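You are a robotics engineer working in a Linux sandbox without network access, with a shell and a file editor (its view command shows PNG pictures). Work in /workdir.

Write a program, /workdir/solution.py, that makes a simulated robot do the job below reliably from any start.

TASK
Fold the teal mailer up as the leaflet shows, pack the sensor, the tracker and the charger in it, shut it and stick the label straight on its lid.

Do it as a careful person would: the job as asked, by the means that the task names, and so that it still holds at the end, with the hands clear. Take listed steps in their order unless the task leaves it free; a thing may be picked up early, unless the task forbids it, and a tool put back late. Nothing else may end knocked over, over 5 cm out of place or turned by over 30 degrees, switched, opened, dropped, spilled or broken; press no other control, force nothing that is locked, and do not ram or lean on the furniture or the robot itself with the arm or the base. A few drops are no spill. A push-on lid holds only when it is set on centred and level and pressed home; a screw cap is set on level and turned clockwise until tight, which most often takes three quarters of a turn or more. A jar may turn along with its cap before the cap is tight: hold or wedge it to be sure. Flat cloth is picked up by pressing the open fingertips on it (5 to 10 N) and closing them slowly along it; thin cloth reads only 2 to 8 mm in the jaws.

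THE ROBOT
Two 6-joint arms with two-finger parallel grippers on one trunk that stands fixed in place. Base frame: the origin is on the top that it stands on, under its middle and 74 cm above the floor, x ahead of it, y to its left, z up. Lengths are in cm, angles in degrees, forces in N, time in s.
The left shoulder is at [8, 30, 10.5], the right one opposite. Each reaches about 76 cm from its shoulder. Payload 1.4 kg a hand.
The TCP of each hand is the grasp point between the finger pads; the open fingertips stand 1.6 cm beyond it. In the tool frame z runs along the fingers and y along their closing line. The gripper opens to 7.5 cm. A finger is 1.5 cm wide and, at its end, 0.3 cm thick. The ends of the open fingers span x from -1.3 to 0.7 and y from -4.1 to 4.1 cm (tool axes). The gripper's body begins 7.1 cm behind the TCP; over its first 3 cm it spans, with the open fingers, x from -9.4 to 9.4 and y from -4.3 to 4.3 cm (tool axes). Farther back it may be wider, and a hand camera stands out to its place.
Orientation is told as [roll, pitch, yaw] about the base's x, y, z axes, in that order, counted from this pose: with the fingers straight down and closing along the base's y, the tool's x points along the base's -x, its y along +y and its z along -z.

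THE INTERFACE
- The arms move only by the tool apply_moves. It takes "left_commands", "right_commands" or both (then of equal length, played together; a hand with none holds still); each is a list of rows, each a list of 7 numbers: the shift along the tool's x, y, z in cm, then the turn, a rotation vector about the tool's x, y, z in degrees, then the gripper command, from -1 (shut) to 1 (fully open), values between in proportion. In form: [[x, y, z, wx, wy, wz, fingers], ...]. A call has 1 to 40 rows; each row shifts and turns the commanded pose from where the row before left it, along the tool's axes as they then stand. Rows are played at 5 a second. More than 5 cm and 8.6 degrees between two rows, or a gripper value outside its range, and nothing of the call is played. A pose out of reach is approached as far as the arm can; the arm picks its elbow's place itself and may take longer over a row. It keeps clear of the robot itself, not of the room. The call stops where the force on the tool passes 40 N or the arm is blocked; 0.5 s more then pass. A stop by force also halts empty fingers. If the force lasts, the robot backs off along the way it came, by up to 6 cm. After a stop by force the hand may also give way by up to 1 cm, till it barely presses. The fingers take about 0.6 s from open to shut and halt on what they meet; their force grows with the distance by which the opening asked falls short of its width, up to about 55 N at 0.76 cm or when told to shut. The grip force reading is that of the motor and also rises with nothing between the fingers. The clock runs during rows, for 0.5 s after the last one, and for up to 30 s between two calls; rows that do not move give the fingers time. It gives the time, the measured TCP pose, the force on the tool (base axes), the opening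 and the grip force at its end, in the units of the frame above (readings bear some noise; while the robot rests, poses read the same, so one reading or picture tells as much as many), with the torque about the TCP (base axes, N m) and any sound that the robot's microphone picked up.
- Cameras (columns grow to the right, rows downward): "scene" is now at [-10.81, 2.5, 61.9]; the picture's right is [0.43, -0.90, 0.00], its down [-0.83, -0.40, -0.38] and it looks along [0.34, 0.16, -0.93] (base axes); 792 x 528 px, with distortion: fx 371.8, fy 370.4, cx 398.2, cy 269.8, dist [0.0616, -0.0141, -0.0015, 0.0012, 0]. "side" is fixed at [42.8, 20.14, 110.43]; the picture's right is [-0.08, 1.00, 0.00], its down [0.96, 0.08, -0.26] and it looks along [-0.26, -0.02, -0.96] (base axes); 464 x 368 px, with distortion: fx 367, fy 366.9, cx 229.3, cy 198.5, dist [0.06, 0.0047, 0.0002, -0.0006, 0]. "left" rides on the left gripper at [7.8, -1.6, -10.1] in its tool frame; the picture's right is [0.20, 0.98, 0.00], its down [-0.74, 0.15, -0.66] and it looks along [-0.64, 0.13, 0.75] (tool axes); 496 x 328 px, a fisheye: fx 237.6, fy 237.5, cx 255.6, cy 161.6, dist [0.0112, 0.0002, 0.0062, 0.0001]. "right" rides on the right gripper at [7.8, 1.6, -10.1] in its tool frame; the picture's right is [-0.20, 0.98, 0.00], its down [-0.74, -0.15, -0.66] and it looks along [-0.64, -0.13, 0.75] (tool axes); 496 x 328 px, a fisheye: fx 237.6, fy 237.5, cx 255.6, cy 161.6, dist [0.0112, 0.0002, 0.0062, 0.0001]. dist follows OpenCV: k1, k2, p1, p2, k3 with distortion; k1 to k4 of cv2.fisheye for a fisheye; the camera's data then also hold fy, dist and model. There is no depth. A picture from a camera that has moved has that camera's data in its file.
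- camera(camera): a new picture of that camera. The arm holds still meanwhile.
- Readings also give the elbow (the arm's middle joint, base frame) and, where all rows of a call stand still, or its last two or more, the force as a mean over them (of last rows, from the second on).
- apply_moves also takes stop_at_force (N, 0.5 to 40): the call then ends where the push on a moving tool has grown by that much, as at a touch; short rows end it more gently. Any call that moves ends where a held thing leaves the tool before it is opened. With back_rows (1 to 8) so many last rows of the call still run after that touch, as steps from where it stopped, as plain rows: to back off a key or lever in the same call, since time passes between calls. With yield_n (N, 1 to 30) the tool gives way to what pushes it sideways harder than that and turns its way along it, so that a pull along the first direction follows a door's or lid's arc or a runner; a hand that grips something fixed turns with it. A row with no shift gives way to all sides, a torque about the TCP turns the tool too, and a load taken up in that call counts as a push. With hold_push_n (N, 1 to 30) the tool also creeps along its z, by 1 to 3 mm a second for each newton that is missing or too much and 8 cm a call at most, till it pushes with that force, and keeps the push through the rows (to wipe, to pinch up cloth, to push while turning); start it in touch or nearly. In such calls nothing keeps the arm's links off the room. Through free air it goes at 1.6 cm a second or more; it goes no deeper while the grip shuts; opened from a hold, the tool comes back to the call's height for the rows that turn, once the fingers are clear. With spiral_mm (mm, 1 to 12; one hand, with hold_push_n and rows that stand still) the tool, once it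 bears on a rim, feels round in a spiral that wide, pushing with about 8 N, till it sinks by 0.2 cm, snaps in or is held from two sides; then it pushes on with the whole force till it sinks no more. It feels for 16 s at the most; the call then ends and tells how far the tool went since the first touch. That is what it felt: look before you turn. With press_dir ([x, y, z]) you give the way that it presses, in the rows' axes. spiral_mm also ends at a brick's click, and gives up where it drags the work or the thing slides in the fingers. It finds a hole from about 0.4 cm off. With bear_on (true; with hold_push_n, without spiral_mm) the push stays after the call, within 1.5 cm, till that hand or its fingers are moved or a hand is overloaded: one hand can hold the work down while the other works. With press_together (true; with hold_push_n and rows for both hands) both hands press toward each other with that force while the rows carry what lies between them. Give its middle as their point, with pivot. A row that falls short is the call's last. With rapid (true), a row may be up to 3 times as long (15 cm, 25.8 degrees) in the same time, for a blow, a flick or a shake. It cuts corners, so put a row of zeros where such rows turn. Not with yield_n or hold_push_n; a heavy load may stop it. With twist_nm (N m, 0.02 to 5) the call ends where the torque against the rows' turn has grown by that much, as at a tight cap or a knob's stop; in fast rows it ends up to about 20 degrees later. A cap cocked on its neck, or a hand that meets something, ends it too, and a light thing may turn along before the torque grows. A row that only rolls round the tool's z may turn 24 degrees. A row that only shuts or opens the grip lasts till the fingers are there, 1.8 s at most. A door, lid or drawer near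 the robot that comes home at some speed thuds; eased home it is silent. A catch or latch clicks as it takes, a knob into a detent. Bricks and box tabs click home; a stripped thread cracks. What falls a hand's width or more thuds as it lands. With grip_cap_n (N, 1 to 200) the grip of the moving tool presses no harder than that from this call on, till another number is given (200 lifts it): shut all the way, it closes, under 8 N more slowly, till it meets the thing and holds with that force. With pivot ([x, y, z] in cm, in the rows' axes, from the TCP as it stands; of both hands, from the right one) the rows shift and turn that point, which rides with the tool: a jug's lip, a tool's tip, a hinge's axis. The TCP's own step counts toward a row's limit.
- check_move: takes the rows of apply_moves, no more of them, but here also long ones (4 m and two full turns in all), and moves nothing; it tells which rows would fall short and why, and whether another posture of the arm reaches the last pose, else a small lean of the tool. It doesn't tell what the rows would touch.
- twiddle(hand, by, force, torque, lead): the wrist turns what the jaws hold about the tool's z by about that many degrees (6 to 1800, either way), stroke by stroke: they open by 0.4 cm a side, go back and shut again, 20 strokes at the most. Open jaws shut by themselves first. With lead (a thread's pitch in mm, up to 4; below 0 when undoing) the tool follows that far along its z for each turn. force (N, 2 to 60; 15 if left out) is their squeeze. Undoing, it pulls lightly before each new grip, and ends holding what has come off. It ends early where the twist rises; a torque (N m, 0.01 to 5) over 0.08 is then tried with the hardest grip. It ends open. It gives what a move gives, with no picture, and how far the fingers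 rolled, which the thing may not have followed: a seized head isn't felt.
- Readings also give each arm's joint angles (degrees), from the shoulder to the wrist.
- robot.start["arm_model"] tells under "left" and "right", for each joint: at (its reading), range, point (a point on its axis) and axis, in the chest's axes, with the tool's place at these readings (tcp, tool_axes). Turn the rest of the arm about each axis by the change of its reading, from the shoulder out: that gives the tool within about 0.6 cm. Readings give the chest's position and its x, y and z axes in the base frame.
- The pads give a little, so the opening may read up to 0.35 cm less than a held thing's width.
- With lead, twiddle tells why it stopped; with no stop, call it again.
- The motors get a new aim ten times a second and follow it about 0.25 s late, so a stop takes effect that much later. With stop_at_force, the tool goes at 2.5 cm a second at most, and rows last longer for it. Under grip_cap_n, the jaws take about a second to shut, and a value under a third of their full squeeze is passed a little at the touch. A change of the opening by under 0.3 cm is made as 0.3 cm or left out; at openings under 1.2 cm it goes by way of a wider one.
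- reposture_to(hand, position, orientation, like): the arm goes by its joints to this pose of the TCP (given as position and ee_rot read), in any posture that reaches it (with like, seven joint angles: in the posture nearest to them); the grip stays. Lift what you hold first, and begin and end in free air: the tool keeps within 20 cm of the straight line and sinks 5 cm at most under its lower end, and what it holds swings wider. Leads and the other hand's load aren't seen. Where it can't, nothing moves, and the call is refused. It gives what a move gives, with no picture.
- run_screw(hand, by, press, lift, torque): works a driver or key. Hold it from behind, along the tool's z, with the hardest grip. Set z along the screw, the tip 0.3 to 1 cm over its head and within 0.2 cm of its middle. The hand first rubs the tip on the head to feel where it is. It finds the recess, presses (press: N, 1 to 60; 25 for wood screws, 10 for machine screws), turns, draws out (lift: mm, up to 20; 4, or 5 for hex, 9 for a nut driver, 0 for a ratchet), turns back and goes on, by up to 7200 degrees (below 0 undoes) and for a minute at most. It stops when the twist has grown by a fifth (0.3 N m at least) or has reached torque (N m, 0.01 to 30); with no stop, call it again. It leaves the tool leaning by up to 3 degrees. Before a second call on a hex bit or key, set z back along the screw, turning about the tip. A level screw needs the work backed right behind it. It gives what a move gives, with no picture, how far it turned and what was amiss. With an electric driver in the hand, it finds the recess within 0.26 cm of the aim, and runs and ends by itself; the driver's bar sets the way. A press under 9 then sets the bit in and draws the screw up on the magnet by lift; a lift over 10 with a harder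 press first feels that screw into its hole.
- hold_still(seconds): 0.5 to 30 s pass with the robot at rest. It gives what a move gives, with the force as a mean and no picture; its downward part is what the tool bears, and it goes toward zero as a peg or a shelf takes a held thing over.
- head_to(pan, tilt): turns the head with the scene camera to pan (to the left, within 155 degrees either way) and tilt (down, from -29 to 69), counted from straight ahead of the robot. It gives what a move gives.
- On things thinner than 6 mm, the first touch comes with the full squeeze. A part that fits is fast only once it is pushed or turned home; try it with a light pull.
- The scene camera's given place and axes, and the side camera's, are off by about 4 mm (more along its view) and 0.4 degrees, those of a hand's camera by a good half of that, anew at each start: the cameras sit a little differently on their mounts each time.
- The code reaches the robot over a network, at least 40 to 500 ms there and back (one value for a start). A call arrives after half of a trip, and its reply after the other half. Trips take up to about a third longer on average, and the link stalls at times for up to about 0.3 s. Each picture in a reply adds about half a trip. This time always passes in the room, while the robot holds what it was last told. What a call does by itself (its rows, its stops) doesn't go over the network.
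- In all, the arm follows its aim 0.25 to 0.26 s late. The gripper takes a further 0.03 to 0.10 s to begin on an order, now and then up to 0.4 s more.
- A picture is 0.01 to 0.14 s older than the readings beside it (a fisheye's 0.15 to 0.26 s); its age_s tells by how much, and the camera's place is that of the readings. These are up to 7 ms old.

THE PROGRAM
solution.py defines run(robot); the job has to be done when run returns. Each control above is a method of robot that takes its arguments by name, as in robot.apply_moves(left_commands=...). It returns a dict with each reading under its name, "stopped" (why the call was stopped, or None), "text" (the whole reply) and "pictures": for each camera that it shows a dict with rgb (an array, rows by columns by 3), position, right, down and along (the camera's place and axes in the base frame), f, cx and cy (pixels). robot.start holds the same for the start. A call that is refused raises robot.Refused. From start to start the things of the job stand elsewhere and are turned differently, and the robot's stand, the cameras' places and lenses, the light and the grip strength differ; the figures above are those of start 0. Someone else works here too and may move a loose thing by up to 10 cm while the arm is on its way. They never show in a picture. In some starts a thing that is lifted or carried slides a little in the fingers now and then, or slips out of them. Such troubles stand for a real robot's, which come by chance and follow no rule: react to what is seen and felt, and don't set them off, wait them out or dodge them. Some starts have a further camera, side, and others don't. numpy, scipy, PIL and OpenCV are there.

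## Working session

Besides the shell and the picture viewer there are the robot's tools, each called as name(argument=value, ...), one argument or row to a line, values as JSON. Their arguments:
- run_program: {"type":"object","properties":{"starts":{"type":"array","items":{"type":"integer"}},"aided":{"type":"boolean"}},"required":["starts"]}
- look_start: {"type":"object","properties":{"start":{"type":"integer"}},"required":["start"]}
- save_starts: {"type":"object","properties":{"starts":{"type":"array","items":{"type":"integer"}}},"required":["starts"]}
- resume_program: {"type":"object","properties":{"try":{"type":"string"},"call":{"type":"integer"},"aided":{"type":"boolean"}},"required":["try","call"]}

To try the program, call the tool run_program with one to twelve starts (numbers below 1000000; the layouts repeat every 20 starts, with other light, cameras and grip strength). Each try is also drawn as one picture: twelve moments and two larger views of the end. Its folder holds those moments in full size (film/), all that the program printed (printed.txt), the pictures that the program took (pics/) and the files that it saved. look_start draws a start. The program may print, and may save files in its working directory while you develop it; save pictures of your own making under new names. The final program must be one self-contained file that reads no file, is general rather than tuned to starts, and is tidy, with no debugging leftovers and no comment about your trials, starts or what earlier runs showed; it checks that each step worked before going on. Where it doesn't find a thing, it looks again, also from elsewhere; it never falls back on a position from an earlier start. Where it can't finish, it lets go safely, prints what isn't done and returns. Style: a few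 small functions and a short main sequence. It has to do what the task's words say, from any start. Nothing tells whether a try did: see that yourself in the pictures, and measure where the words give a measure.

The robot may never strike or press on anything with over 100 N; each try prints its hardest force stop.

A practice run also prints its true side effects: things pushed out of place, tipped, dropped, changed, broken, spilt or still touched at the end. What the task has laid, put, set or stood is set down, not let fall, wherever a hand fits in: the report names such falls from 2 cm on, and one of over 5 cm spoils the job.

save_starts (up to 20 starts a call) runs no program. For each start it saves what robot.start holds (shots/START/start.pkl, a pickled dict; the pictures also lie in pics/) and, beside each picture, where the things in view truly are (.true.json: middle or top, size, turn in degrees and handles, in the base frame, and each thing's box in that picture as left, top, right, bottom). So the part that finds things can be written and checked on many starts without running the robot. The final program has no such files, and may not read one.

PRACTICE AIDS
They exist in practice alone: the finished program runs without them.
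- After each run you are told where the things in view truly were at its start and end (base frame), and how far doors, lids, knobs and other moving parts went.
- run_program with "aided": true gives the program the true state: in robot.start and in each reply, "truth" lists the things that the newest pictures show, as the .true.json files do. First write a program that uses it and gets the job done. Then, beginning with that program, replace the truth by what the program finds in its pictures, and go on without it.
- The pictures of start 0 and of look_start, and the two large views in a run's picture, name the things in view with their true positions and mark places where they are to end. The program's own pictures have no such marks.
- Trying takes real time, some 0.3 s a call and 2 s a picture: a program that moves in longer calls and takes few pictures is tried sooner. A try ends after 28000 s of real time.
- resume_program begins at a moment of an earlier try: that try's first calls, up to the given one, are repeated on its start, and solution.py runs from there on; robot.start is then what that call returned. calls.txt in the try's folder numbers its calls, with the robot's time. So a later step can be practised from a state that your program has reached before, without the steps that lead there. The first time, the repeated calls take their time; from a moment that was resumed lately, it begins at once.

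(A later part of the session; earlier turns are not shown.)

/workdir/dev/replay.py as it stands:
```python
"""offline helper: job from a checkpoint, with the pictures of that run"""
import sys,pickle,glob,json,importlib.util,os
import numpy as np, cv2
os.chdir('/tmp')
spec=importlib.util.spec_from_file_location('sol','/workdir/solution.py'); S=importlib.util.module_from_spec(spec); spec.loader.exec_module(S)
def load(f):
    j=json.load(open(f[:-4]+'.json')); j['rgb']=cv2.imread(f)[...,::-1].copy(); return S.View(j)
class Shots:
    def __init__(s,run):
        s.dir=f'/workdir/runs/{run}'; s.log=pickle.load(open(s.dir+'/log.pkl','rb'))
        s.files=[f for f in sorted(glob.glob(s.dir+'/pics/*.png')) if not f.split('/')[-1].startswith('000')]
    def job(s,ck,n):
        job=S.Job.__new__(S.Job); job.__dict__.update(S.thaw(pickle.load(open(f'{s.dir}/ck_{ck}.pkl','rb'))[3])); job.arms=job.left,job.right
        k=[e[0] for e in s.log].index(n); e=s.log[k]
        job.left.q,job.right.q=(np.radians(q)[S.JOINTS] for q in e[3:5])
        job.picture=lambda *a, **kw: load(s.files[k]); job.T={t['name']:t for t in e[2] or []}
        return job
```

```bash
cd /workdir/dev; ls; wc -l *.py; cat find.py
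```

```text
allv.pkl
bench_label.py
bench_things.py
bench_things2.py
build.sh
calib.pkl
core.py
data.py
dbg.py
ed.py
exp.py
f1.py
f2.py
f3.py
f4.py
fd.py
find.py
flat.py
fold.py
g1.py
g2.py
g3.py
g4.py
g5.py
g6.py
geo.py
harness.py
job.py
kin.py
kinjob.py
label.py
lib0.py
lid.py
lv.py
main.py
mc1.py
mc2.py
mj.py
mock.py
montage.py
mt.py
off.py
old
pack.py
pr.sh
replay.py
rf.py
see.py
steps.py
sync_exp.py
sysid.py
t1.py
t10.py
t11.py
t12.py
t13.py
t14.py
t15.py
t16.py
t17.py
t18.py
t19.py
t2.py
t20.py
t21.py
t22.py
t23.py
t24.py
t25.py
t26.py
t27.py
t28.py
t29.py
t3.py
t30.py
t4.py
t5.py
t6.py
t7.py
t8.py
t9.py
tc.py
te.py
tj.py
tk.py
tm.py
tr.py
tv.py
u1.py
u2.py
u3.py
u4.py
u5.py
u6.py
u7.py
u8.py
u9.py
v1.py
v2.py
v3.py
v4.py
    41 bench_label.py
    22 bench_things.py
    33 bench_things2.py
   413 core.py
    11 data.py
    22 dbg.py
     2 ed.py
     9 exp.py
    14 f1.py
    13 f2.py
    24 f3.py
    22 f4.py
    39 fd.py
   203 find.py
    40 flat.py
    73 fold.py
    50 g1.py
    22 g2.py
    46 g3.py
    44 g4.py
    22 g5.py
    24 g6.py
    42 geo.py
   206 harness.py
   131 job.py
    35 kin.py
    80 kinjob.py
   150 label.py
    73 lib0.py
    86 lid.py
     8 lv.py
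    19 main.py
    18 mc1.py
    10 mc2.py
    22 mj.py
   167 mock.py
    17 montage.py
    15 mt.py
    15 off.py
   135 pack.py
    17 replay.py
    25 rf.py
   162 see.py
   283 steps.py
    28 sync_exp.py
    19 sysid.py
    20 t1.py
    13 t10.py
    23 t11.py
    31 t12.py
     8 t13.py
    30 t14.py
    20 t15.py
     7 t16.py
     8 t17.py
    15 t18.py
     8 t19.py
    16 t2.py
    15 t20.py
     3 t21.py
     5 t22.py
    17 t23.py
    30 t24.py
    13 t25.py
    31 t26.py
    20 t27.py
     8 t28.py
     8 t29.py
    24 t3.py
    21 t30.py
    20 t4.py
    14 t5.py
     7 t6.py
    12 t7.py
     6 t8.py
    20 t9.py
    23 tc.py
     9 te.py
     8 tj.py
    18 tk.py
    30 tm.py
    12 tr.py
    19 tv.py
    21 u1.py
     7 u2.py
     7 u3.py
    10 u4.py
     8 u5.py
    18 u6.py
    11 u7.py
     5 u8.py
    15 u9.py
    12 v1.py
    14 v2.py
     4 v3.py
     7 v4.py
  3683 total
from see import *
from fold import *


class Plan:
    """A picture laid on a level and seen from above: rows run along x, columns along y."""

    def __init__(self, view, middle, reach, level=0.0, cell=0.2):
        offsets = np.arange(-reach, reach, cell)
        self.eye, self.level, self.cell, self.corner = view.place, level, cell, np.array(middle[:2]) - reach
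        self.rgb = view.plan(middle[0] + offsets, middle[1] + offsets, level).astype(np.float32)
        self.heed = cv2.erode(np.float32(self.rgb.max(2) > 0), np.ones((5, 5)))
        grey = view.rgb[np.ptp(view.rgb, axis=2) < 0.12 * view.rgb.max(2)]
        self.table = np.median(grey[grey.max(1) > 0.75 * np.percentile(grey.max(1), 80)], 0)

    def cells(self, points):
        flat = self.eye + (points - self.eye) * (self.level - self.eye[2]) / (points[:, 2:] - self.eye[2])
        return (flat[:, :2] - self.corner)[:, ::-1] / self.cell

    def hide(self, centres, radii):
        """Leave out what these balls cover."""
        for at, centre, radius in zip(self.cells(centres), centres, radii):
            drop, far = self.eye[2] - centre[2], np.linalg.norm(centre - self.eye)
            if drop > 5 and far > 18:
                size = radius * (self.eye[2] - self.level) / drop * np.sqrt(far / drop)
                cv2.circle(self.heed, np.round(at).astype(int), int(size / self.cell), 0, -1)

    def hide_dark(self):
        """Leave out the dark grey of the hands."""
        soft = cv2.GaussianBlur(self.rgb, (0, 0), 1)
        dark = (soft.max(2) < 0.6 * self.table.max()) & (np.ptp(soft, axis=2) < 0.25 * soft.max(2))
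        self.heed *= 1 - cv2.dilate(cv2.erode(np.float32(dark), np.ones((3, 3))), np.ones((7, 7)))

    def paint(self, faces):
        canvas = np.zeros(np.multiply(self.heed.shape, 3), np.uint8)
        points = np.round((self.cells(np.vstack([corners for corners, _ in faces])) * 3 + 1) * 16).astype(np.int32)
        for outline, (_, shade) in zip(np.split(points, np.cumsum([len(corners) for corners, _ in faces])), faces):
            cv2.fillPoly(canvas, [outline], 255 * shade, shift=4)
        return cv2.resize(canvas, self.heed.shape, interpolation=cv2.INTER_AREA) / np.float32(255)

    def misfit(self, seen, faces, blur):
        """Where the faces differ from what is seen, blurred over so many centimetres."""
        coarse = max(1, int(blur / self.cell))
        miss = cv2.resize((self.paint(faces) - seen) * self.heed, None, fx=1 / coarse, fy=1 / coarse, interpolation=cv2.INTER_AREA)
        return cv2.GaussianBlur(miss, (0, 0), blur / self.cell / coarse).ravel() * coarse * self.cell

    def cost(self, seen, faces, blur=0.2):
        return np.sum(self.misfit(seen, faces, blur) ** 2)

    def fit(self, seen, faces, first, steps, blurs):
        """Vary a model's values until its faces cover what is seen; those that do not show stay as they were."""
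        x = first = np.array(first, float)
        for turn_by, blur in enumerate(blurs):
            def misses(x):
                return np.r_[self.misfit(seen, faces(x), blur), 0.06 * (x - first) / steps]

            miss, nudges = misses(x), np.diag(steps) * (-1) ** turn_by
            slopes = np.stack([misses(x + nudge) - miss for nudge in nudges], 1)
            move = np.linalg.solve(slopes.T @ slopes + 0.005 * np.eye(len(x)), slopes.T @ miss) @ nudges
            x = min((x - share * move for share in (1, 0.4, 0)), key=lambda x: np.sum(misses(x) ** 2))
        return x


def mailer_faces(box, folds, eye):
    """Teal faces and bare cut edges of the mailer, the farthest panel first."""
    faces = []
    shapes = sorted(panels(box, folds).items(), key=lambda item: item[1][0][:, 2].mean() - 0.3 * np.linalg.norm(item[1][0].mean(0) - eye))
    for name, (corners, normal) in shapes:
        near, far = (corners + k * np.sign(normal @ (eye - corners[0])) * normal for k in (0.13, -0.13))
        faces.append((far, 1))
        faces += [(np.array([near[k], near[k + 1], far[k + 1], far[k]]), 0) for k in CUT[name]]
        faces.append((near, 1))
    return faces


def cut_edges(name):
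    outline, hinges = PANELS[name][1], [np.add(child[0], child[-1]) / 2 for parent, child in PANELS.values() if parent == name]
    return [k for k in range(len(outline) - 1) if all(np.linalg.norm(np.add(outline[k], outline[k + 1]) / 2 - hinge) > 0.1 for hinge in hinges)]


CUT = {name: cut_edges(name) for name in PANELS}


def teal_share(rgb):
    teal = tealness(rgb) / (cv2.GaussianBlur(rgb.max(2), (0, 0), 0.7) + 10)
    return np.clip((teal / np.median(teal[teal > 0.25]) - 0.15) / 0.7, 0, 1)


def find_mailer(plan, box, folds, loose):
    """Pose of the mailer and angles of its loose creases, starting from what they should be, or None."""
    seen, steps = teal_share(plan.rgb), np.r_[0.2, 0.2, 1, np.full(len(loose), 3)]
    first = np.r_[box.x, box.y, box.yaw, [folds[name] for name in loose]]

    def faces(x):
        return mailer_faces(Frame(*x[:3]), {**folds, **dict(zip(loose, x[3:]))}, plan.eye)

    def wrong(x):
        return plan.cost(np.maximum(seen, cv2.erode(plan.paint(faces(x)), np.ones((9, 9)))), faces(x), 0.4)

    def centred(yaw):
        x = np.r_[first[:2], yaw, first[3:]]
        there, here = (np.argwhere(mask * plan.heed > 0.5).mean(0) for mask in (seen, plan.paint(faces(x))))
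        return np.r_[x[:2] + (there - here) * plan.cell, x[2:]]

    def refolded(x):
        for k, name in [*enumerate(loose, 3)] * 2:
            angles = [x[k], *range(-80 if name == "lid" or "ear" in name[0] else 0, 125, 8)]
            x = min((np.r_[x[:k], angle, x[k + 1:]] for angle in angles), key=lambda x: plan.cost(seen, faces(x), 0.4) + 0.02 * abs(x[k] - first[k]))
        return x

    if np.sum(seen * plan.heed) * plan.cell ** 2 < 60:
        return None
    fits = []
    for guess in (lambda: first, lambda: refolded(first),
                  lambda: min(map(centred, box.yaw + np.arange(-110, 111, 10)), key=lambda x: plan.cost(seen, faces(x), 1.0)),
                  lambda: refolded(min(fits, key=wrong))):
        fits.append(plan.fit(seen, faces, guess(), steps, (1.5, 1, 1, 0.6, 0.6, 0.4, 0.4, 0.3, 0.3, 0.2, 0.2, 0.2)))
        if wrong(fits[-1]) < 2.5:
            break
    x = min(fits, key=wrong)
    plan.dbg = [round(float(wrong(x)), 1) for x in fits], seen, plan.paint(faces(x))  # DEV
    return (Frame(*x[:3]), dict(zip(loose, x[3:]))) if wrong(x) < 40 else None


SIZES = {"sensor": (7.0, 4.5, 1.8), "tracker": (6.2, 4.0, 1.7), "charger": (6.6, 4.4, 1.8), "label": (8.5, 6.0, 0.0)}
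CORNERS = np.array([(1, 1, 0), (-1, 1, 0), (-1, -1, 0), (1, -1, 0)]) / 2


def likeness(name, plan):
    """How orange, black or white each cell is, in units of the table's brightness, with print filled in."""
    rgb = plan.rgb / plan.table
    tone = {"tracker": rgb[..., 0] - rgb[..., 2], "charger": np.maximum(-rgb.max(2) - np.ptp(rgb, axis=2), -1.1)}.get(name, rgb.min(2))
    size = int(1.0 / plan.cell) | 1
    return cv2.morphologyEx(np.float32(tone), cv2.MORPH_CLOSE, cv2.getStructuringElement(cv2.MORPH_ELLIPSE, (size, size)))


def oblongs(plan, tone, size):
    """Pose of the few oblongs that stand out on all four sides, the best first, with the tones in and around them."""
    offsets = np.arange(-int(7.5 / plan.cell), int(7.5 / plan.cell) + 1) * plan.cell
    grid, best = np.stack(np.meshgrid(offsets, offsets, indexing="ij"), -1), np.zeros((4, *tone.shape))
    inland = cv2.erode(np.ones_like(tone), np.ones((int(11 / plan.cell),) * 2), borderValue=0) * plan.heed
    for yaw in range(0, 180, 10):
        local = grid @ turn(Z, yaw)[:2, :2]
        beyond = np.abs(local) - np.array(size[:2]) / 2
        inside, around = [], []
        for axis, sign in ((0, 1), (0, -1), (1, 1), (1, -1)):
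            side = (beyond[..., 1 - axis] < -0.3) & (sign * local[..., axis] > 0)
            for means, middle in ((inside, -0.55), (around, 1.3)):
                strip = np.float32(side & (np.abs(beyond[..., axis] - middle) < 0.4))
                means.append(cv2.filter2D(tone, -1, strip / strip.sum()))
        inside, around = np.sort(inside, 0), np.sort(around, 0)
        score = (inside[:2].mean(0) - around[2:].mean(0)) * inland
        best = np.where(score > best[0], [score, np.full_like(score, yaw), inside[2], around[2]], best)
    for _ in range(4):
        at = np.unravel_index(best[0].argmax(), tone.shape)
        score, yaw, inside, around = best[:, at[0], at[1]]
        if score < 0.15:
            return
        yield (*(plan.corner + np.multiply(at, plan.cell)), yaw), inside, around
        cv2.circle(best[0], at[::-1], int(4 / plan.cell), 0, -1)


def silhouette(plan, tone, shape, inside, around):
    """What stands out, near a shape, from the ground that lies beside it."""
    near = cv2.dilate(shape, np.ones((int(2.4 / plan.cell),) * 2))
    rim = near - cv2.erode(near, np.ones((5, 5)))
    total, weight = (cv2.GaussianBlur(layer, (0, 0), 0.7 / plan.cell) for layer in (tone * rim, rim))
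    ground = np.clip(total / (weight + 1e-4), around, inside - 0.12)
    seen = np.clip((tone - ground) / (inside - ground) * 2 - 0.5, 0, 1) * near
    outlines = cv2.findContours(np.uint8(seen * plan.heed > 0.7), cv2.RETR_EXTERNAL, cv2.CHAIN_APPROX_SIMPLE)[0]
    return cv2.drawContours(np.float32(seen), [cv2.convexHull(outline) for outline in outlines], -1, 1, -1)


def find_thing(name, plan):
    """Pose of a thing whose top lies on the plan's level, or None if nothing there is like it."""
    tone, size = likeness(name, plan), SIZES[name]

    def faces(pose):
        top = CORNERS * size @ turn(Z, -pose[2]) + (pose[0], pose[1], plan.level)
        foot = top - {"tracker": 0.55, "charger": 0.85}.get(name, 0) * size[2] * Z
        return [(np.array([top[k - 1], top[k], foot[k], foot[k - 1]]), 1) for k in range(4)] + [(top, 1)]

    plan.tried = []  # DEV
    for pose, inside, around in oblongs(plan, tone, size):
        seen = silhouette(plan, tone, plan.paint(faces(pose)), inside, around)
        pose = plan.fit(seen, faces, pose, (0.15, 0.15, 3), (0.8, 0.5, 0.3, 0.3, 0.2, 0.2))
        plan.tried += [np.round([*pose, inside, around, plan.cost(seen, faces(pose))], 2).tolist()]  # DEV
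        if plan.cost(seen, faces(pose)) < 3:
            return Frame(*pose)
    return None


def find_held_label(plan, tip, axes):
    """How far the label reaches behind the fingertips, its shift to their left and its turn from these axes, or None."""
    seen = np.clip(likeness("label", plan) * 3 - 1.3, 0, 1)

    def faces(x):
        return [(tip + (CORNERS * SIZES["label"] + (x[0] - 4.25, x[1], 0)) @ (axes @ turn(Z, x[2]) @ turn(Y, -x[3])).T, 1)]

    x = plan.fit(seen, faces, (1.4, 0, 0, 6), (0.2, 0.2, 2, 0.5), (1.5, 1, 0.6, 0.4, 0.3, 0.2, 0.2))
    near = cv2.dilate(plan.paint(faces(x)), np.ones((9, 9)))
    plan.dbg = x, plan.cost(seen * near, faces(x)), seen, plan.paint(faces(x))  # DEV
    return x[:3] if plan.cost(seen * near, faces(x)) < 5 < np.sum(seen * near * plan.heed) * plan.cell ** 2 else None
```

```bash
cd /workdir/dev; cat pack.py; cat /tmp/l128.py
```

```text
from lid import *

SLOTS = {"sensor": 5.7, "charger": -4.7, "tracker": 0.5}


def holding(job, name):
    if abs(job.right.gap - SIZES[name][1]) > 0.8:
        raise Stuck(f"the {name} is not in the fingers")


def come_over(job, arm, name, thing, grasp):
    """Bring a hand over a thing and, after a closer look from it, down to just above; tells the aim on the thing."""
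    job.travel({arm: thing.aim(*grasp).but(by=7 * Z, gap=OPEN)})
    closer = find_thing(name, job.plan((thing.x, thing.y), 16, SIZES[name][2], arm))
    job.compare_thing(name, closer, arm)  # DEV
    if closer:
        closer = Frame(closer.x, closer.y, thing.yaw + wrapped(closer.yaw - thing.yaw, 180))
        if closer.differs(thing, 2, 15):
            raise Stuck(f"the {name} has been moved")
    aim = (closer or thing).aim(*grasp)
    job.move({arm: aim.but(by=2.5 * Z)}, 10, rest=1)
    job.settle([arm])
    if np.linalg.norm((arm.pose()[0] - aim.p)[:2]) > 0.8:
        raise Stuck(f"the hand does not get over the {name}")
    return aim


def take(job, name, thing, grasp):
    arm, aim = job.right, come_over(job, job.right, name, thing, grasp)
    job.move({arm: [aim, aim, aim.but(gap=0)]}, 8, rest=4)
    show(job, arm, tag=name)  # DEV
    job.lift(arm, by=5)
    holding(job, name)


def set_down(job, name, aim, opening):
    arm = job.right
    job.move({arm: aim.but(by=1.5 * Z)}, 10, rest=1)
    job.settle([arm])
    job.move({arm: [aim, aim.but(force=-3 * Z)]}, 5, rest=1)
    show(job, arm, tag='down')  # DEV
    holding(job, name)
    aim = aim.but(p=(*aim.p[:2], max(aim.p[2], arm.pose()[0][2])))
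    loose = aim.but(gap=arm.gap + opening)
    job.move({arm: [aim] + [loose] * 3 + [loose.but(by=-3 * aim.R[:, 2]), loose.but(by=5 * Z - 3 * aim.R[:, 2])]})


def reachable_grasp(job, name, thing, tilts, room):
    """The first grasp across a thing's width, told in its frame, that the right hand has room for."""
    for tilt in tilts:
        for heading in (0, 180):
            grasp = (0, 0, 0.5), hand(heading, tilt), SIZES[name][1] + 2.4
            aim = thing.aim(*grasp)
            if job.right.reaches([aim, aim.but(by=7 * Z)], room) and job.allows(job.right, aim):
                return grasp
    return None


def draw_out(job, name, thing):
    """Slide a thing that lies too near the mast or the right arm's foot toward the open table, with the left hand if need be."""
    shift = (23, min(-12, surface(job.box, job.folds)[:, 1].min() - 5), 0) - thing.at((0, 0, 0))
    shift *= min(1, 15 / np.linalg.norm(shift))

    def room(arm, press):
        aim = thing.aim(*press)
        return min(4, job.leeway(arm, aim), *(arm.room(aim.but(by=by)) for by in (0, 7 * Z, shift / 2, shift)))

    choices = []
    for arm, tilts in ((job.right, (-15, 15, -25, 25)), (job.left, (15, 25, 35))):
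        presses = [((0, 0, SIZES[name][2]), hand(heading, tilt)) for heading in range(0, 360, 15) for tilt in tilts]
        presses.sort(key=lambda press: 10 * press[1][2, 2] - room(arm, press))
        choices += [(arm, press) for press in presses[:10] if room(arm, press) > -1]
    if not choices:
        raise Stuck(f"the {name} is out of reach")
    arm, press = next(((arm, press) for arm, press in choices if job.allows(arm, thing.aim(*press))), choices[0])
    print('    draw', arm.name, press[1][:, 2], round(room(arm, press), 1), len(choices))  # DEV
    drag(job, arm, come_over(job, arm, name, thing, press), shift)


def parking(job, name):
    return {"sensor": Frame(job.edge - 12.7, -32, -80), "tracker": Frame(job.edge - 4.2, -35, 0), "charger": Frame(job.edge - 4.2, -28, 0)}[name]


def park(job, name):
    """Put a thing by, beyond the sweep of the blank and where it is easy to take again."""
    thing = job.find(name)
    grasp = reachable_grasp(job, name, thing, (20, 10, 0, -10, -20), 3)
    if grasp is None:
        draw_out(job, name, thing)
        return
    down, _ = first_reached(job.right, ([aim, aim.but(by=5 * Z)] for by in (0, 180, 15, -15, 165, 195)
                                        for aim in [parking(job, name).aim((0, 0, 0.5), turn(Z, by) @ grasp[1])]))
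    take(job, name, thing, grasp)
    job.travel({job.right: down.but(by=5 * Z)})
    holding(job, name)
    set_down(job, name, down, 1.6)


def clear_table(job):
    for name in ("sensor", "tracker", "charger"):
        job.insist(lambda: park(job, name), lambda: not job.find(name).differs(parking(job, name), 2.5, 180), f"the {name} lies in the way", tries=7)


def put_in(job, name):
    arm, thing = job.right, job.find(name)
    grasp = reachable_grasp(job, name, thing, (20, 10, 30), 0.7)
    if grasp is None:
        park(job, name)
        raise Stuck(f"the {name} had to be turned first")
    take(job, name, thing, grasp)
    job.look()
    down = job.box.aim((-0.4, SLOTS[name], 0.8), hand(180, 20, -2.3 * SLOTS[name]))
    near = Aim((job.box.x + 2, job.box.y - 15, 5.5), hand(job.box.yaw + 180, 20))
    job.travel({arm: near}, np.inf)
    holding(job, name)
    job.move({arm: [near.but(by=4.5 * Z), down.but(by=9 * Z - 2 * down.R[:, 2] * (1, 1, 0))]}, rest=1)
    job.settle([arm], 0.5, 2)
    holding(job, name)
    job.move({arm: down.but(by=-4 * down.R[:, 2])})
    set_down(job, name, down, 0.8)
    job.lift(arm, by=3)


def left_out(job, name):
    thing = find_thing(name, job.plan((17, -8), 38, SIZES[name][2]))
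    job.compare_thing(name, thing, None)  # DEV
    return thing and (np.abs(job.box.local(thing.at((0, 0, 0)))) > (5.65, 9.8, 1)).any()


def pack(job):
    """Turn the box so that the label will go on easily, and lay the three things in it side by side."""
    (_, skew, _), _ = choose_grip(job.left, find_label(job))
    place_box(job, 8, -6, -55 - max(skew, 0))
    for name in SLOTS:
        job.insist(lambda: put_in(job, name), lambda: not left_out(job, name), f"the {name} is not in the mailer", tries=5)
import sys; sys.path.insert(0,'/workdir/dev')
from replay import *
sh=Shots('066_start128'); ims=[]
for e in sh.log:
    if 376<=e[0]<=390: print(e[0],e[1],[(t['centre'],t['yaw']) for t in e[2] or [] if t['name']=='sensor'])
for n,arm in ((387,None),(389,'r')):
    job=sh.job('5_3',n); a=job.right if arm else None; job.right.gap=7.5
    plan=job.plan((17,-8),38,1.8,a)
    f=S.find_thing('sensor',plan); print(n,f and (f.x,f.y,f.yaw),plan.tried,plan.table)
    im=(plan.rgb[...,::-1]*(0.6+0.4*plan.heed[...,None])).clip(0,255).astype(np.uint8)[::-1,::-1]
    ims.append(cv2.resize(im,(620,620)))
cv2.imwrite('/tmp/v.png',np.hstack(ims))
```

```bash
cd /workdir/dev; cat job.py; cat bench_things2.py; cat /tmp/cmp.py; python3 /tmp/l128.py
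```

```text
from find import *

SURVEY = [(((25, 19, 11), (-85, 25, 0)), ((25, 2, 11), (90, 25, 0))),
          (((35, 17, 7), (-100, 30, -10)), ((34, 0, 8), (105, 35, 20))),
          (((36, 14, 10), (-120, 20, 15)), ((37, -2, 12), (125, 25, 0))),
          (((22, 22, 10), (-75, 5, 0)), ((15, 3, 12), (90, 20, -10)))]


class Job(Rig):
    """The robot with its eyes, and what it knows of the table and the mailer."""

    def __init__(self, robot):
        super().__init__(robot)
        self.scene_error, self.edge, self.box, self.feeder = np.zeros(6), None, None, np.zeros((0, 3))
        self.folds, self.captive, self.pan, self.strokes = {}, set(), None, 0

    def obstacles(self):
        return np.vstack([super().obstacles(), self.feeder, *([surface(self.box, self.folds)] if self.box else [])])

    def picture(self, arm=None, pan=0):
        """A new picture from a hand, or from the head turned that far to the left."""
        if not arm and pan != self.pan:
            self.pan = pan
            self.note(self.robot.head_to(pan=pan, tilt=69 - abs(pan) / 5))
        name = arm.name if arm else "scene"
        return View(self.robot.camera(camera=name)["pictures"][name])

    def view(self, arm=None, pan=0):
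        """A new picture with the camera's true place."""
        view = self.picture(arm, pan)
        view.place, view.axes = hand_camera(arm, view, arm.q) if arm else shifted(view.place, view.axes, self.scene_error)
        return view

    def plan(self, middle, reach, level=0.0, arm=None, pan=0):
        plan = Plan(self.view(arm, pan), middle, reach, level, 0.15 if arm else 0.2)
        for balls in (self.left.body(), self.right.body(), (np.linspace(*MAST, 20)[:8], np.r_[5.2, np.full(7, 3.5)])):
            plan.hide(*balls)
        return plan

    def peer(self, arm, spot):
        """Bring a hand's camera to look straight down at a spot."""
        aims = [Aim(spot + R @ (11, -2.3 * arm.side, -10), R, OPEN) for heading in range(-180, 180, 15) for R in [hand(heading, -30)]]
        self.travel({arm: max(aims, key=arm.room)})

    def glimpse(self, loose, pan=0):
        plan = self.plan((self.box.x, self.box.y), 36, pan=pan)
        plan.hide_dark()
        found = find_mailer(plan, self.box, self.folds, loose)
        self.compare(found, plan, loose)  # DEV
        return found

    def look(self):
        """Find where the mailer lies and how its loose creases stand."""
        for pan in (0, 15, -15):
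            if pan:
                self.aside()
            found = self.glimpse([name for name in self.folds if name not in self.captive], pan)
            if found:
                self.box, self.folds = found[0], {**self.folds, **found[1]}
                return
        raise Stuck("the mailer is not to be seen")

    def moved(self):
        """The mailer's new pose, if a glimpse past the hands shows that it has one."""
        found = self.glimpse([])
        return found[0] if found and self.box.differs(found[0], 1.8, 10) else None

    def hover(self, aims):
        """Swing the hands to these aims over the mailer, and make sure that it still lies there."""
        self.travel(aims)
        if self.moved():
            raise Stuck("the mailer has been moved")

    def find(self, name):
        """Search the table for a thing: from the head, then from over the table with a hand."""
        for spot in (None, (26, -8, 3), (12, -14, 3), (28, -30, 3)):
            if spot:
                self.peer(self.right, spot)
            thing = find_thing(name, self.plan((17, -8), 38, SIZES[name][2], spot and self.right))
            self.compare_thing(name, thing, spot and self.right)  # DEV
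            if thing:
                return thing
        raise Stuck(f"the {name} is not to be seen")

    def insist(self, act, done, failure, tries=3):
        """Act, clear the hands and look, until the outcome is as it should be."""
        for _ in range(tries):
            try:
                act()
            except Stuck as why:
                print(f"Starting this step again: {why}.")
                self.let_go()
                failed = True
            else:
                failed = False
            self.aside()
            self.look()
            if not failed and done():
                return
        raise Stuck(failure)


def first_reached(arm, choices, room=0.7):
    for path in choices:
        if arm.reaches(path, room):
            return path
    raise Stuck(f"the {arm.name} hand cannot reach its place")


def survey(job):
    """Learn the errors of arms and cameras from the flat blank, and find the table's edge."""
    for _ in range(3):
        scene, shots = job.picture(), []
        pose = find_flat(scene)
        if pose is None:
            job.aside()
            continue
        for pair in SURVEY:
            job.move({arm: Aim(p, hand(*angles), OPEN) for arm, (p, angles) in zip(job.arms, pair)}, rest=2)
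            shots += [(arm, job.picture(arm), arm.q) for arm in job.arms]
        job.aside()
        fit, misses = calibrate(job.arms, scene, shots, pose)
        for arm in job.arms:
            arm.goal, arm.aim = arm.bent(), Aim(*arm.pose(), OPEN)
        job.scene_error, job.box = fit[3:9], Frame(*fit[:3])
        job.look()
        print(fit[:9], fit[9:15], fit[24:30], np.mean(np.abs(misses) < 0.008))  # DEV
        if not job.box.differs(Frame(*fit[:3]), 0.6, 2) and np.mean(np.abs(misses) < 0.008) > 0.5:
            job.edge = find_edge(job.view())
            return
    raise Stuck("the flat mailer could not be made out")
import sys,re,inspect; sys.path.insert(0,'/workdir/dev')
from replay import *
from functools import lru_cache
from multiprocessing import Pool
cases=pickle.load(open('/tmp/cases.pkl','rb')); rng=np.random.default_rng(0)
def keep(c):
    run,n,name,cam,t,none=c
    if run=='050_start27' and n>80 or run=='053_start69' and n>452: return False
    if t is None: return True
    if t[0][2]>1.05: return rng.random()<0.35
    return (name=='charger' and t[0][0]<9) or none or rng.random()<0.06
cases=[c for c in cases if keep(c)]
shots=lru_cache(None)(Shots)
def one(c):
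    run,n,name,cam,t,none=c
    job=shots(run).job('1_0',n); arm=None if cam=='scene' else job.right
    for a in job.arms: a.gap=7.5 if arm is a else 3
    near=arm and t and np.linalg.norm(job.right.pose()[0][:2]-t[0][:2])<4
    plan=job.plan(t[0][:2],16,S.SIZES[name][2],arm) if near else job.plan((17,-8),38,S.SIZES[name][2],arm)
    f=S.find_thing(name,plan)
    return f and (f.x,f.y,f.yaw),plan.tried
if __name__=='__main__':
    with Pool(2) as p: R=p.map(one,cases,8)
    pickle.dump((cases,R),open(f'/tmp/bt_{sys.argv[1]}.pkl','wb'))
    E={}
    for c,(f,tried) in zip(cases,R):
        t=c[4]; on=t and 0<t[0][2]<1.05
        if f and t and np.hypot(f[0]-t[0][0],f[1]-t[0][1])>2 or (f and not t): print('FALSE',c,np.round(f,1),tried[-1])
        elif f and on: E.setdefault((c[2],c[3],t[0][0]<9),[]).append([f[0]-t[0][0],f[1]-t[0][1],S.wrapped(f[2]-t[1],180),tried[-1][-1]])
        elif on and (c[3]=='scene' or t[0][0]<9): print('miss',c[:4],t[0][:2],[x[-1] for x in tried])
    for k,e in sorted(E.items()): e=np.array(e); print(k,len(e),'rms',np.sqrt((e**2).mean(0)),'max',np.abs(e).max(0))
    wrong=sorted(x[-1] for c,(f,tried) in zip(cases,R) for x in tried if not c[4] or np.hypot(x[0]-c[4][0][0],x[1]-c[4][0][1])>3)
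    print(len(cases),'lowest wrong costs',wrong[:10])
import pickle,numpy as np,sys
np.set_printoptions(precision=2,suppress=True,linewidth=200)
wr=lambda a:(a+90)%180-90
for tag in sys.argv[1:]:
    cases,R=pickle.load(open(f'/tmp/bt_{tag}.pkl','rb')); E={}; W=[]; miss=0
    for c,(f,tried) in zip(cases,R):
        t=c[4]; on=t and 0<t[0][2]<1.05
        if f and on and np.hypot(f[0]-t[0][0],f[1]-t[0][1])<2:
            e=[f[0]-t[0][0],f[1]-t[0][1],wr(f[2]-t[1]),tried[-1][-1]]; E.setdefault((c[2],c[3],t[0][0]<9),[]).append(e)
            if abs(e[2])>6: print(' turn',c[:4],np.round(e,1))
        elif on and not f: miss+=1
        W+=[(x[-1],c[:4],x[:2],t and t[0]) for x in tried if not t or np.hypot(x[0]-t[0][0],x[1]-t[0][1])>3]
    print(tag,'miss',miss)
    for k,e in sorted(E.items()): e=np.array(e); print(' ',k,len(e),'rms',np.sqrt((e**2).mean(0)),'max',np.abs(e).max(0))
    for w in sorted(W,key=lambda w:w[0])[:5]: print('  wrong',w)
376 scene [([21.0, -32.3, 0.9], -84.0)]
377 scene [([21.0, -32.3, 0.9], -84.0)]
380 right [([21.0, -32.3, 0.9], -84.0)]
386 scene [([16.8, -31.9, 0.9], -89.0)]
387 scene [([16.8, -31.9, 0.9], -89.0)]
389 right [([16.8, -31.9, 0.9], -89.0)]
390 scene [([16.8, -31.9, 0.9], -89.0)]
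387 None [[29.23, -32.09, 123.74, 0.72, 0.45, 17.04], [28.56, -36.47, 5.54, 0.78, 0.55, 6.07]] [177. 186. 182.]
389 (np.float64(-6.648358482439081), np.float64(6.156428750905253), np.float64(18.535907599669127)) [[25.65, -20.18, 121.54, 0.96, 0.31, 15.53], [3.45, 6.57, 21.39, 0.63, 0.33, 7.79], [-4.05, 6.54, 158.8, 0.58, 0.29, 5.6], [-6.65, 6.16, 18.54, 0.59, 0.29, 1.35]] [185. 189. 183.]
```

```bash
cd /workdir/dev; grep -n -A60 '== 6.1' ../runs/066_start128/log.txt | cut -c1-220 | head -120
```

```text
(no output)
```

View /tmp/v.png

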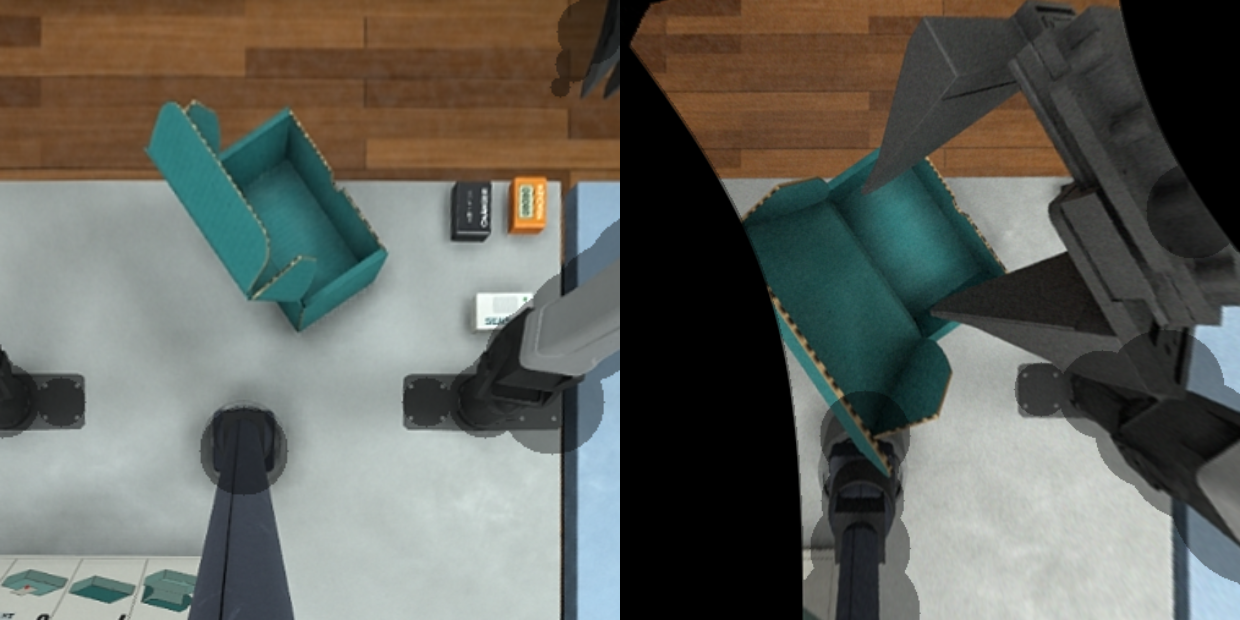

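```bash
cd /workdir/dev; grep -n '== ' ../runs/066_start128/log.txt | tail -8 | cut -c1-200; tail -60 ../runs/066_start128/log.txt | cut -c1-200
```

```text
46:== 2.2 the back wall does not stand call 132 t 258.4 cpu 28
62:== 3.1 an ear does not stay in call 169 t 369.3 cpu 32
73:== 3.2 an ear does not stay in call 195 t 456.8 cpu 34
83:== 4.1 a side wall has not locked call 231 t 510.3 cpu 36
102:== 4.2 a side wall has not locked call 285 t 597.1 cpu 42
115:== 5.1 a wing of the lid does not sta call 317 t 667.1 cpu 45
129:== 5.2 a wing of the lid does not sta call 348 t 741.3 cpu 48
135:== 5.3 the tuck flap does not stay be call 361 t 783.0 cpu 50
  l 319 674.9 [0.6] [28.3  0.2 43.5] err [-0.  -0.1 -0.5]
    pinch 0.21
    326 686.8  r aim [32. -4.  3.] err [-0.  -0.   0.3] [0. 0. 0.] F [2. 3. 6.] w 0.21
  L 329 693.0 [0.8] [ 27.9   0.  -45.1] err [ 0.   0.  -0.1] lid -45/-46
  l 331 697.5 [0.8] [ 27.9   0.  -45.3] err [-0.   0.  -0.3]
    pinch 0.24
  l 336 706.9 [0.7] [ 27.8   0.1 -44.9] err [-0.  -0.   0.1]
    pinch 0.21
    340 717.1  l aim [25.7 10.3 11.8] err [-0.1 -0.1 -0. ] [-1.  0.  1.] F [ 0. -5.  2.] w 0.21
    T 341  box [ 27.9   0.  -45. ] z 0.2 tilt 0 lid -46 wing+ 151
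     ? IK left 0.3 [41. 13. 72. 87. 91. -6.]
  L 347 739.9 [0.7] [ 27.8   0.2 -44.4] err [0.  0.1 0.6] lid -45/-45 wing+ 91/91
== 5.2 a wing of the lid does not sta call 348 t 741.3 cpu 48
  l 350 750.0 [3.2, 3.2, 3.2, 3.1] [ 27.7   0.2 -44.9] err [-0.1  0.1  0.1]
    pinch 0.21
    354 760.6  r aim [22.9  9.2 14.3] err [-0.1 -0.2  0.2] [-1. -1. -0.] F [0. 2. 3.] w 0.21
    T 355  box [ 27.2   0.9 -43. ] z 0.2 tilt 0 lid -41 tuck 130
  L 360 781.5 [0.7] [ 26.9   1.7 -43.3] err [0.  0.  0.7] lid -38/-38 tuck 73/73
== 5.3 the tuck flap does not stay be call 361 t 783.0 cpu 50
  F 364 label scene [ 3.4 50.5 -5.3] err [ 0.2  0.1 -0.3] z 7.5 tilt 0 
grip right 0 [ 0.    0.17 -0.98] 1 1
  l 367 794.3 [0.8] [ 26.9   1.7 -43.3] err [0.  0.  0.7]
    pinch 0.21
    373 802.8  r aim [ 29.2 -10.6   3. ] err [-0.1 -0.   0. ] [0. 0. 0.] F [1. 0. 3.] w 0.21
  L 376 808.2 [1.3] [ 26.   -5.9 -55.2] err [-0.1  0.   0.8] lid -38/-38? tuck 73/73
  F 377 sensor scene [ 21.  -32.4  96.1] err [-0.  -0.1  0.1] z 0.9 tilt 0 
  F 380 sensor right [ 20.9 -32.4  97. ] err [-0.1 -0.1  1. ] z 0.9 tilt 0 
    382 820.8 sensor r aim [ 20.9 -32.4   0.5] err [-0.2  0.   0. ] [ 1.  0. -0.] F [ 1. -1.  2.] w 0.0
Starting this step again: the sensor is not in the fingers.
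     ? IK right 1.1 [ -20.  -25.  124.   86.   73. -117.]
  L 386 830.5 [1.1] [ 26.   -5.9 -55.4] err [-0.1  0.   0.6] lid -38/-38? tuck 72/73
  AGAIN 2 the sensor is not in the mailer
  F 387 sensor scene None true [16.8, -31.9, 0.9] -89.0 z 0.9 tilt 0 
  F 389 sensor right [-6.6  6.2 18.5] err [-23.4  38.1 -72.5] z 0.9 tilt 0 
  F 390 sensor scene None true [16.8, -31.9, 0.9] -89.0 z 0.9 tilt 0 
  F 392 sensor right [-6.4  6.3 17.7] err [-23.2  38.2 -73.3] z 0.9 tilt 0 
Starting this step again: the sensor is out of reach.
  L 394 856.0 [1.1] [ 26.   -5.9 -55.5] err [-0.1  0.   0.5] lid -38/-39? tuck 72/73
  AGAIN 3 the sensor is not in the mailer
  F 395 sensor scene None true [16.8, -31.9, 0.9] -89.0 z 0.9 tilt 0 
  F 397 sensor right [-6.6  6.5 18.8] err [-23.4  38.4 -72.2] z 0.9 tilt 0 
  F 398 sensor scene None true [16.8, -31.9, 0.9] -89.0 z 0.9 tilt 0 
  F 400 sensor right [-6.4  6.5 17.5] err [-23.2  38.4 -73.5] z 0.9 tilt 0 
Starting this step again: the sensor is out of reach.
  L 402 881.9 [1.1] [ 26.   -5.9 -55.4] err [-0.1  0.   0.6] lid -38/-39? tuck 72/73
  AGAIN 4 the sensor is not in the mailer
  F 403 sensor scene None true [16.8, -31.9, 0.9] -89.0 z 0.9 tilt 0 
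  F 405 sensor right [-6.6  6.4 19.7] err [-23.4  38.3 -71.3] z 0.9 tilt 0 
  F 406 sensor scene None true [16.8, -31.9, 0.9] -89.0 z 0.9 tilt 0 
  F 408 sensor right [-6.3  6.4 14.6] err [-23.1  38.3 -76.4] z 0.9 tilt 0 
Starting this step again: the sensor is out of reach.
  L 410 908.2 [1.1] [ 26.   -5.9 -55.4] err [-0.1  0.   0.6] lid -38/-39? tuck 72/73
  AGAIN 5 the sensor is not in the mailer
  F 411 sensor scene None true [16.8, -31.9, 0.9] -89.0 z 0.9 tilt 0 
  F 413 sensor right [-6.5  6.3 17.6] err [-23.3  38.2 -73.4] z 0.9 tilt 0 
  F 414 sensor scene None true [16.8, -31.9, 0.9] -89.0 z 0.9 tilt 0 
  F 416 sensor right [-6.3  6.3 15.5] err [-23.1  38.2 -75.5] z 0.9 tilt 0 
Starting this step again: the sensor is out of reach.
  L 418 934.6 [1.0] [ 26.   -5.9 -55.2] err [-0.1  0.   0.8] lid -38/-39? tuck 73/73
STUCK Stuck('the sensor is not in the mailer') 418
```

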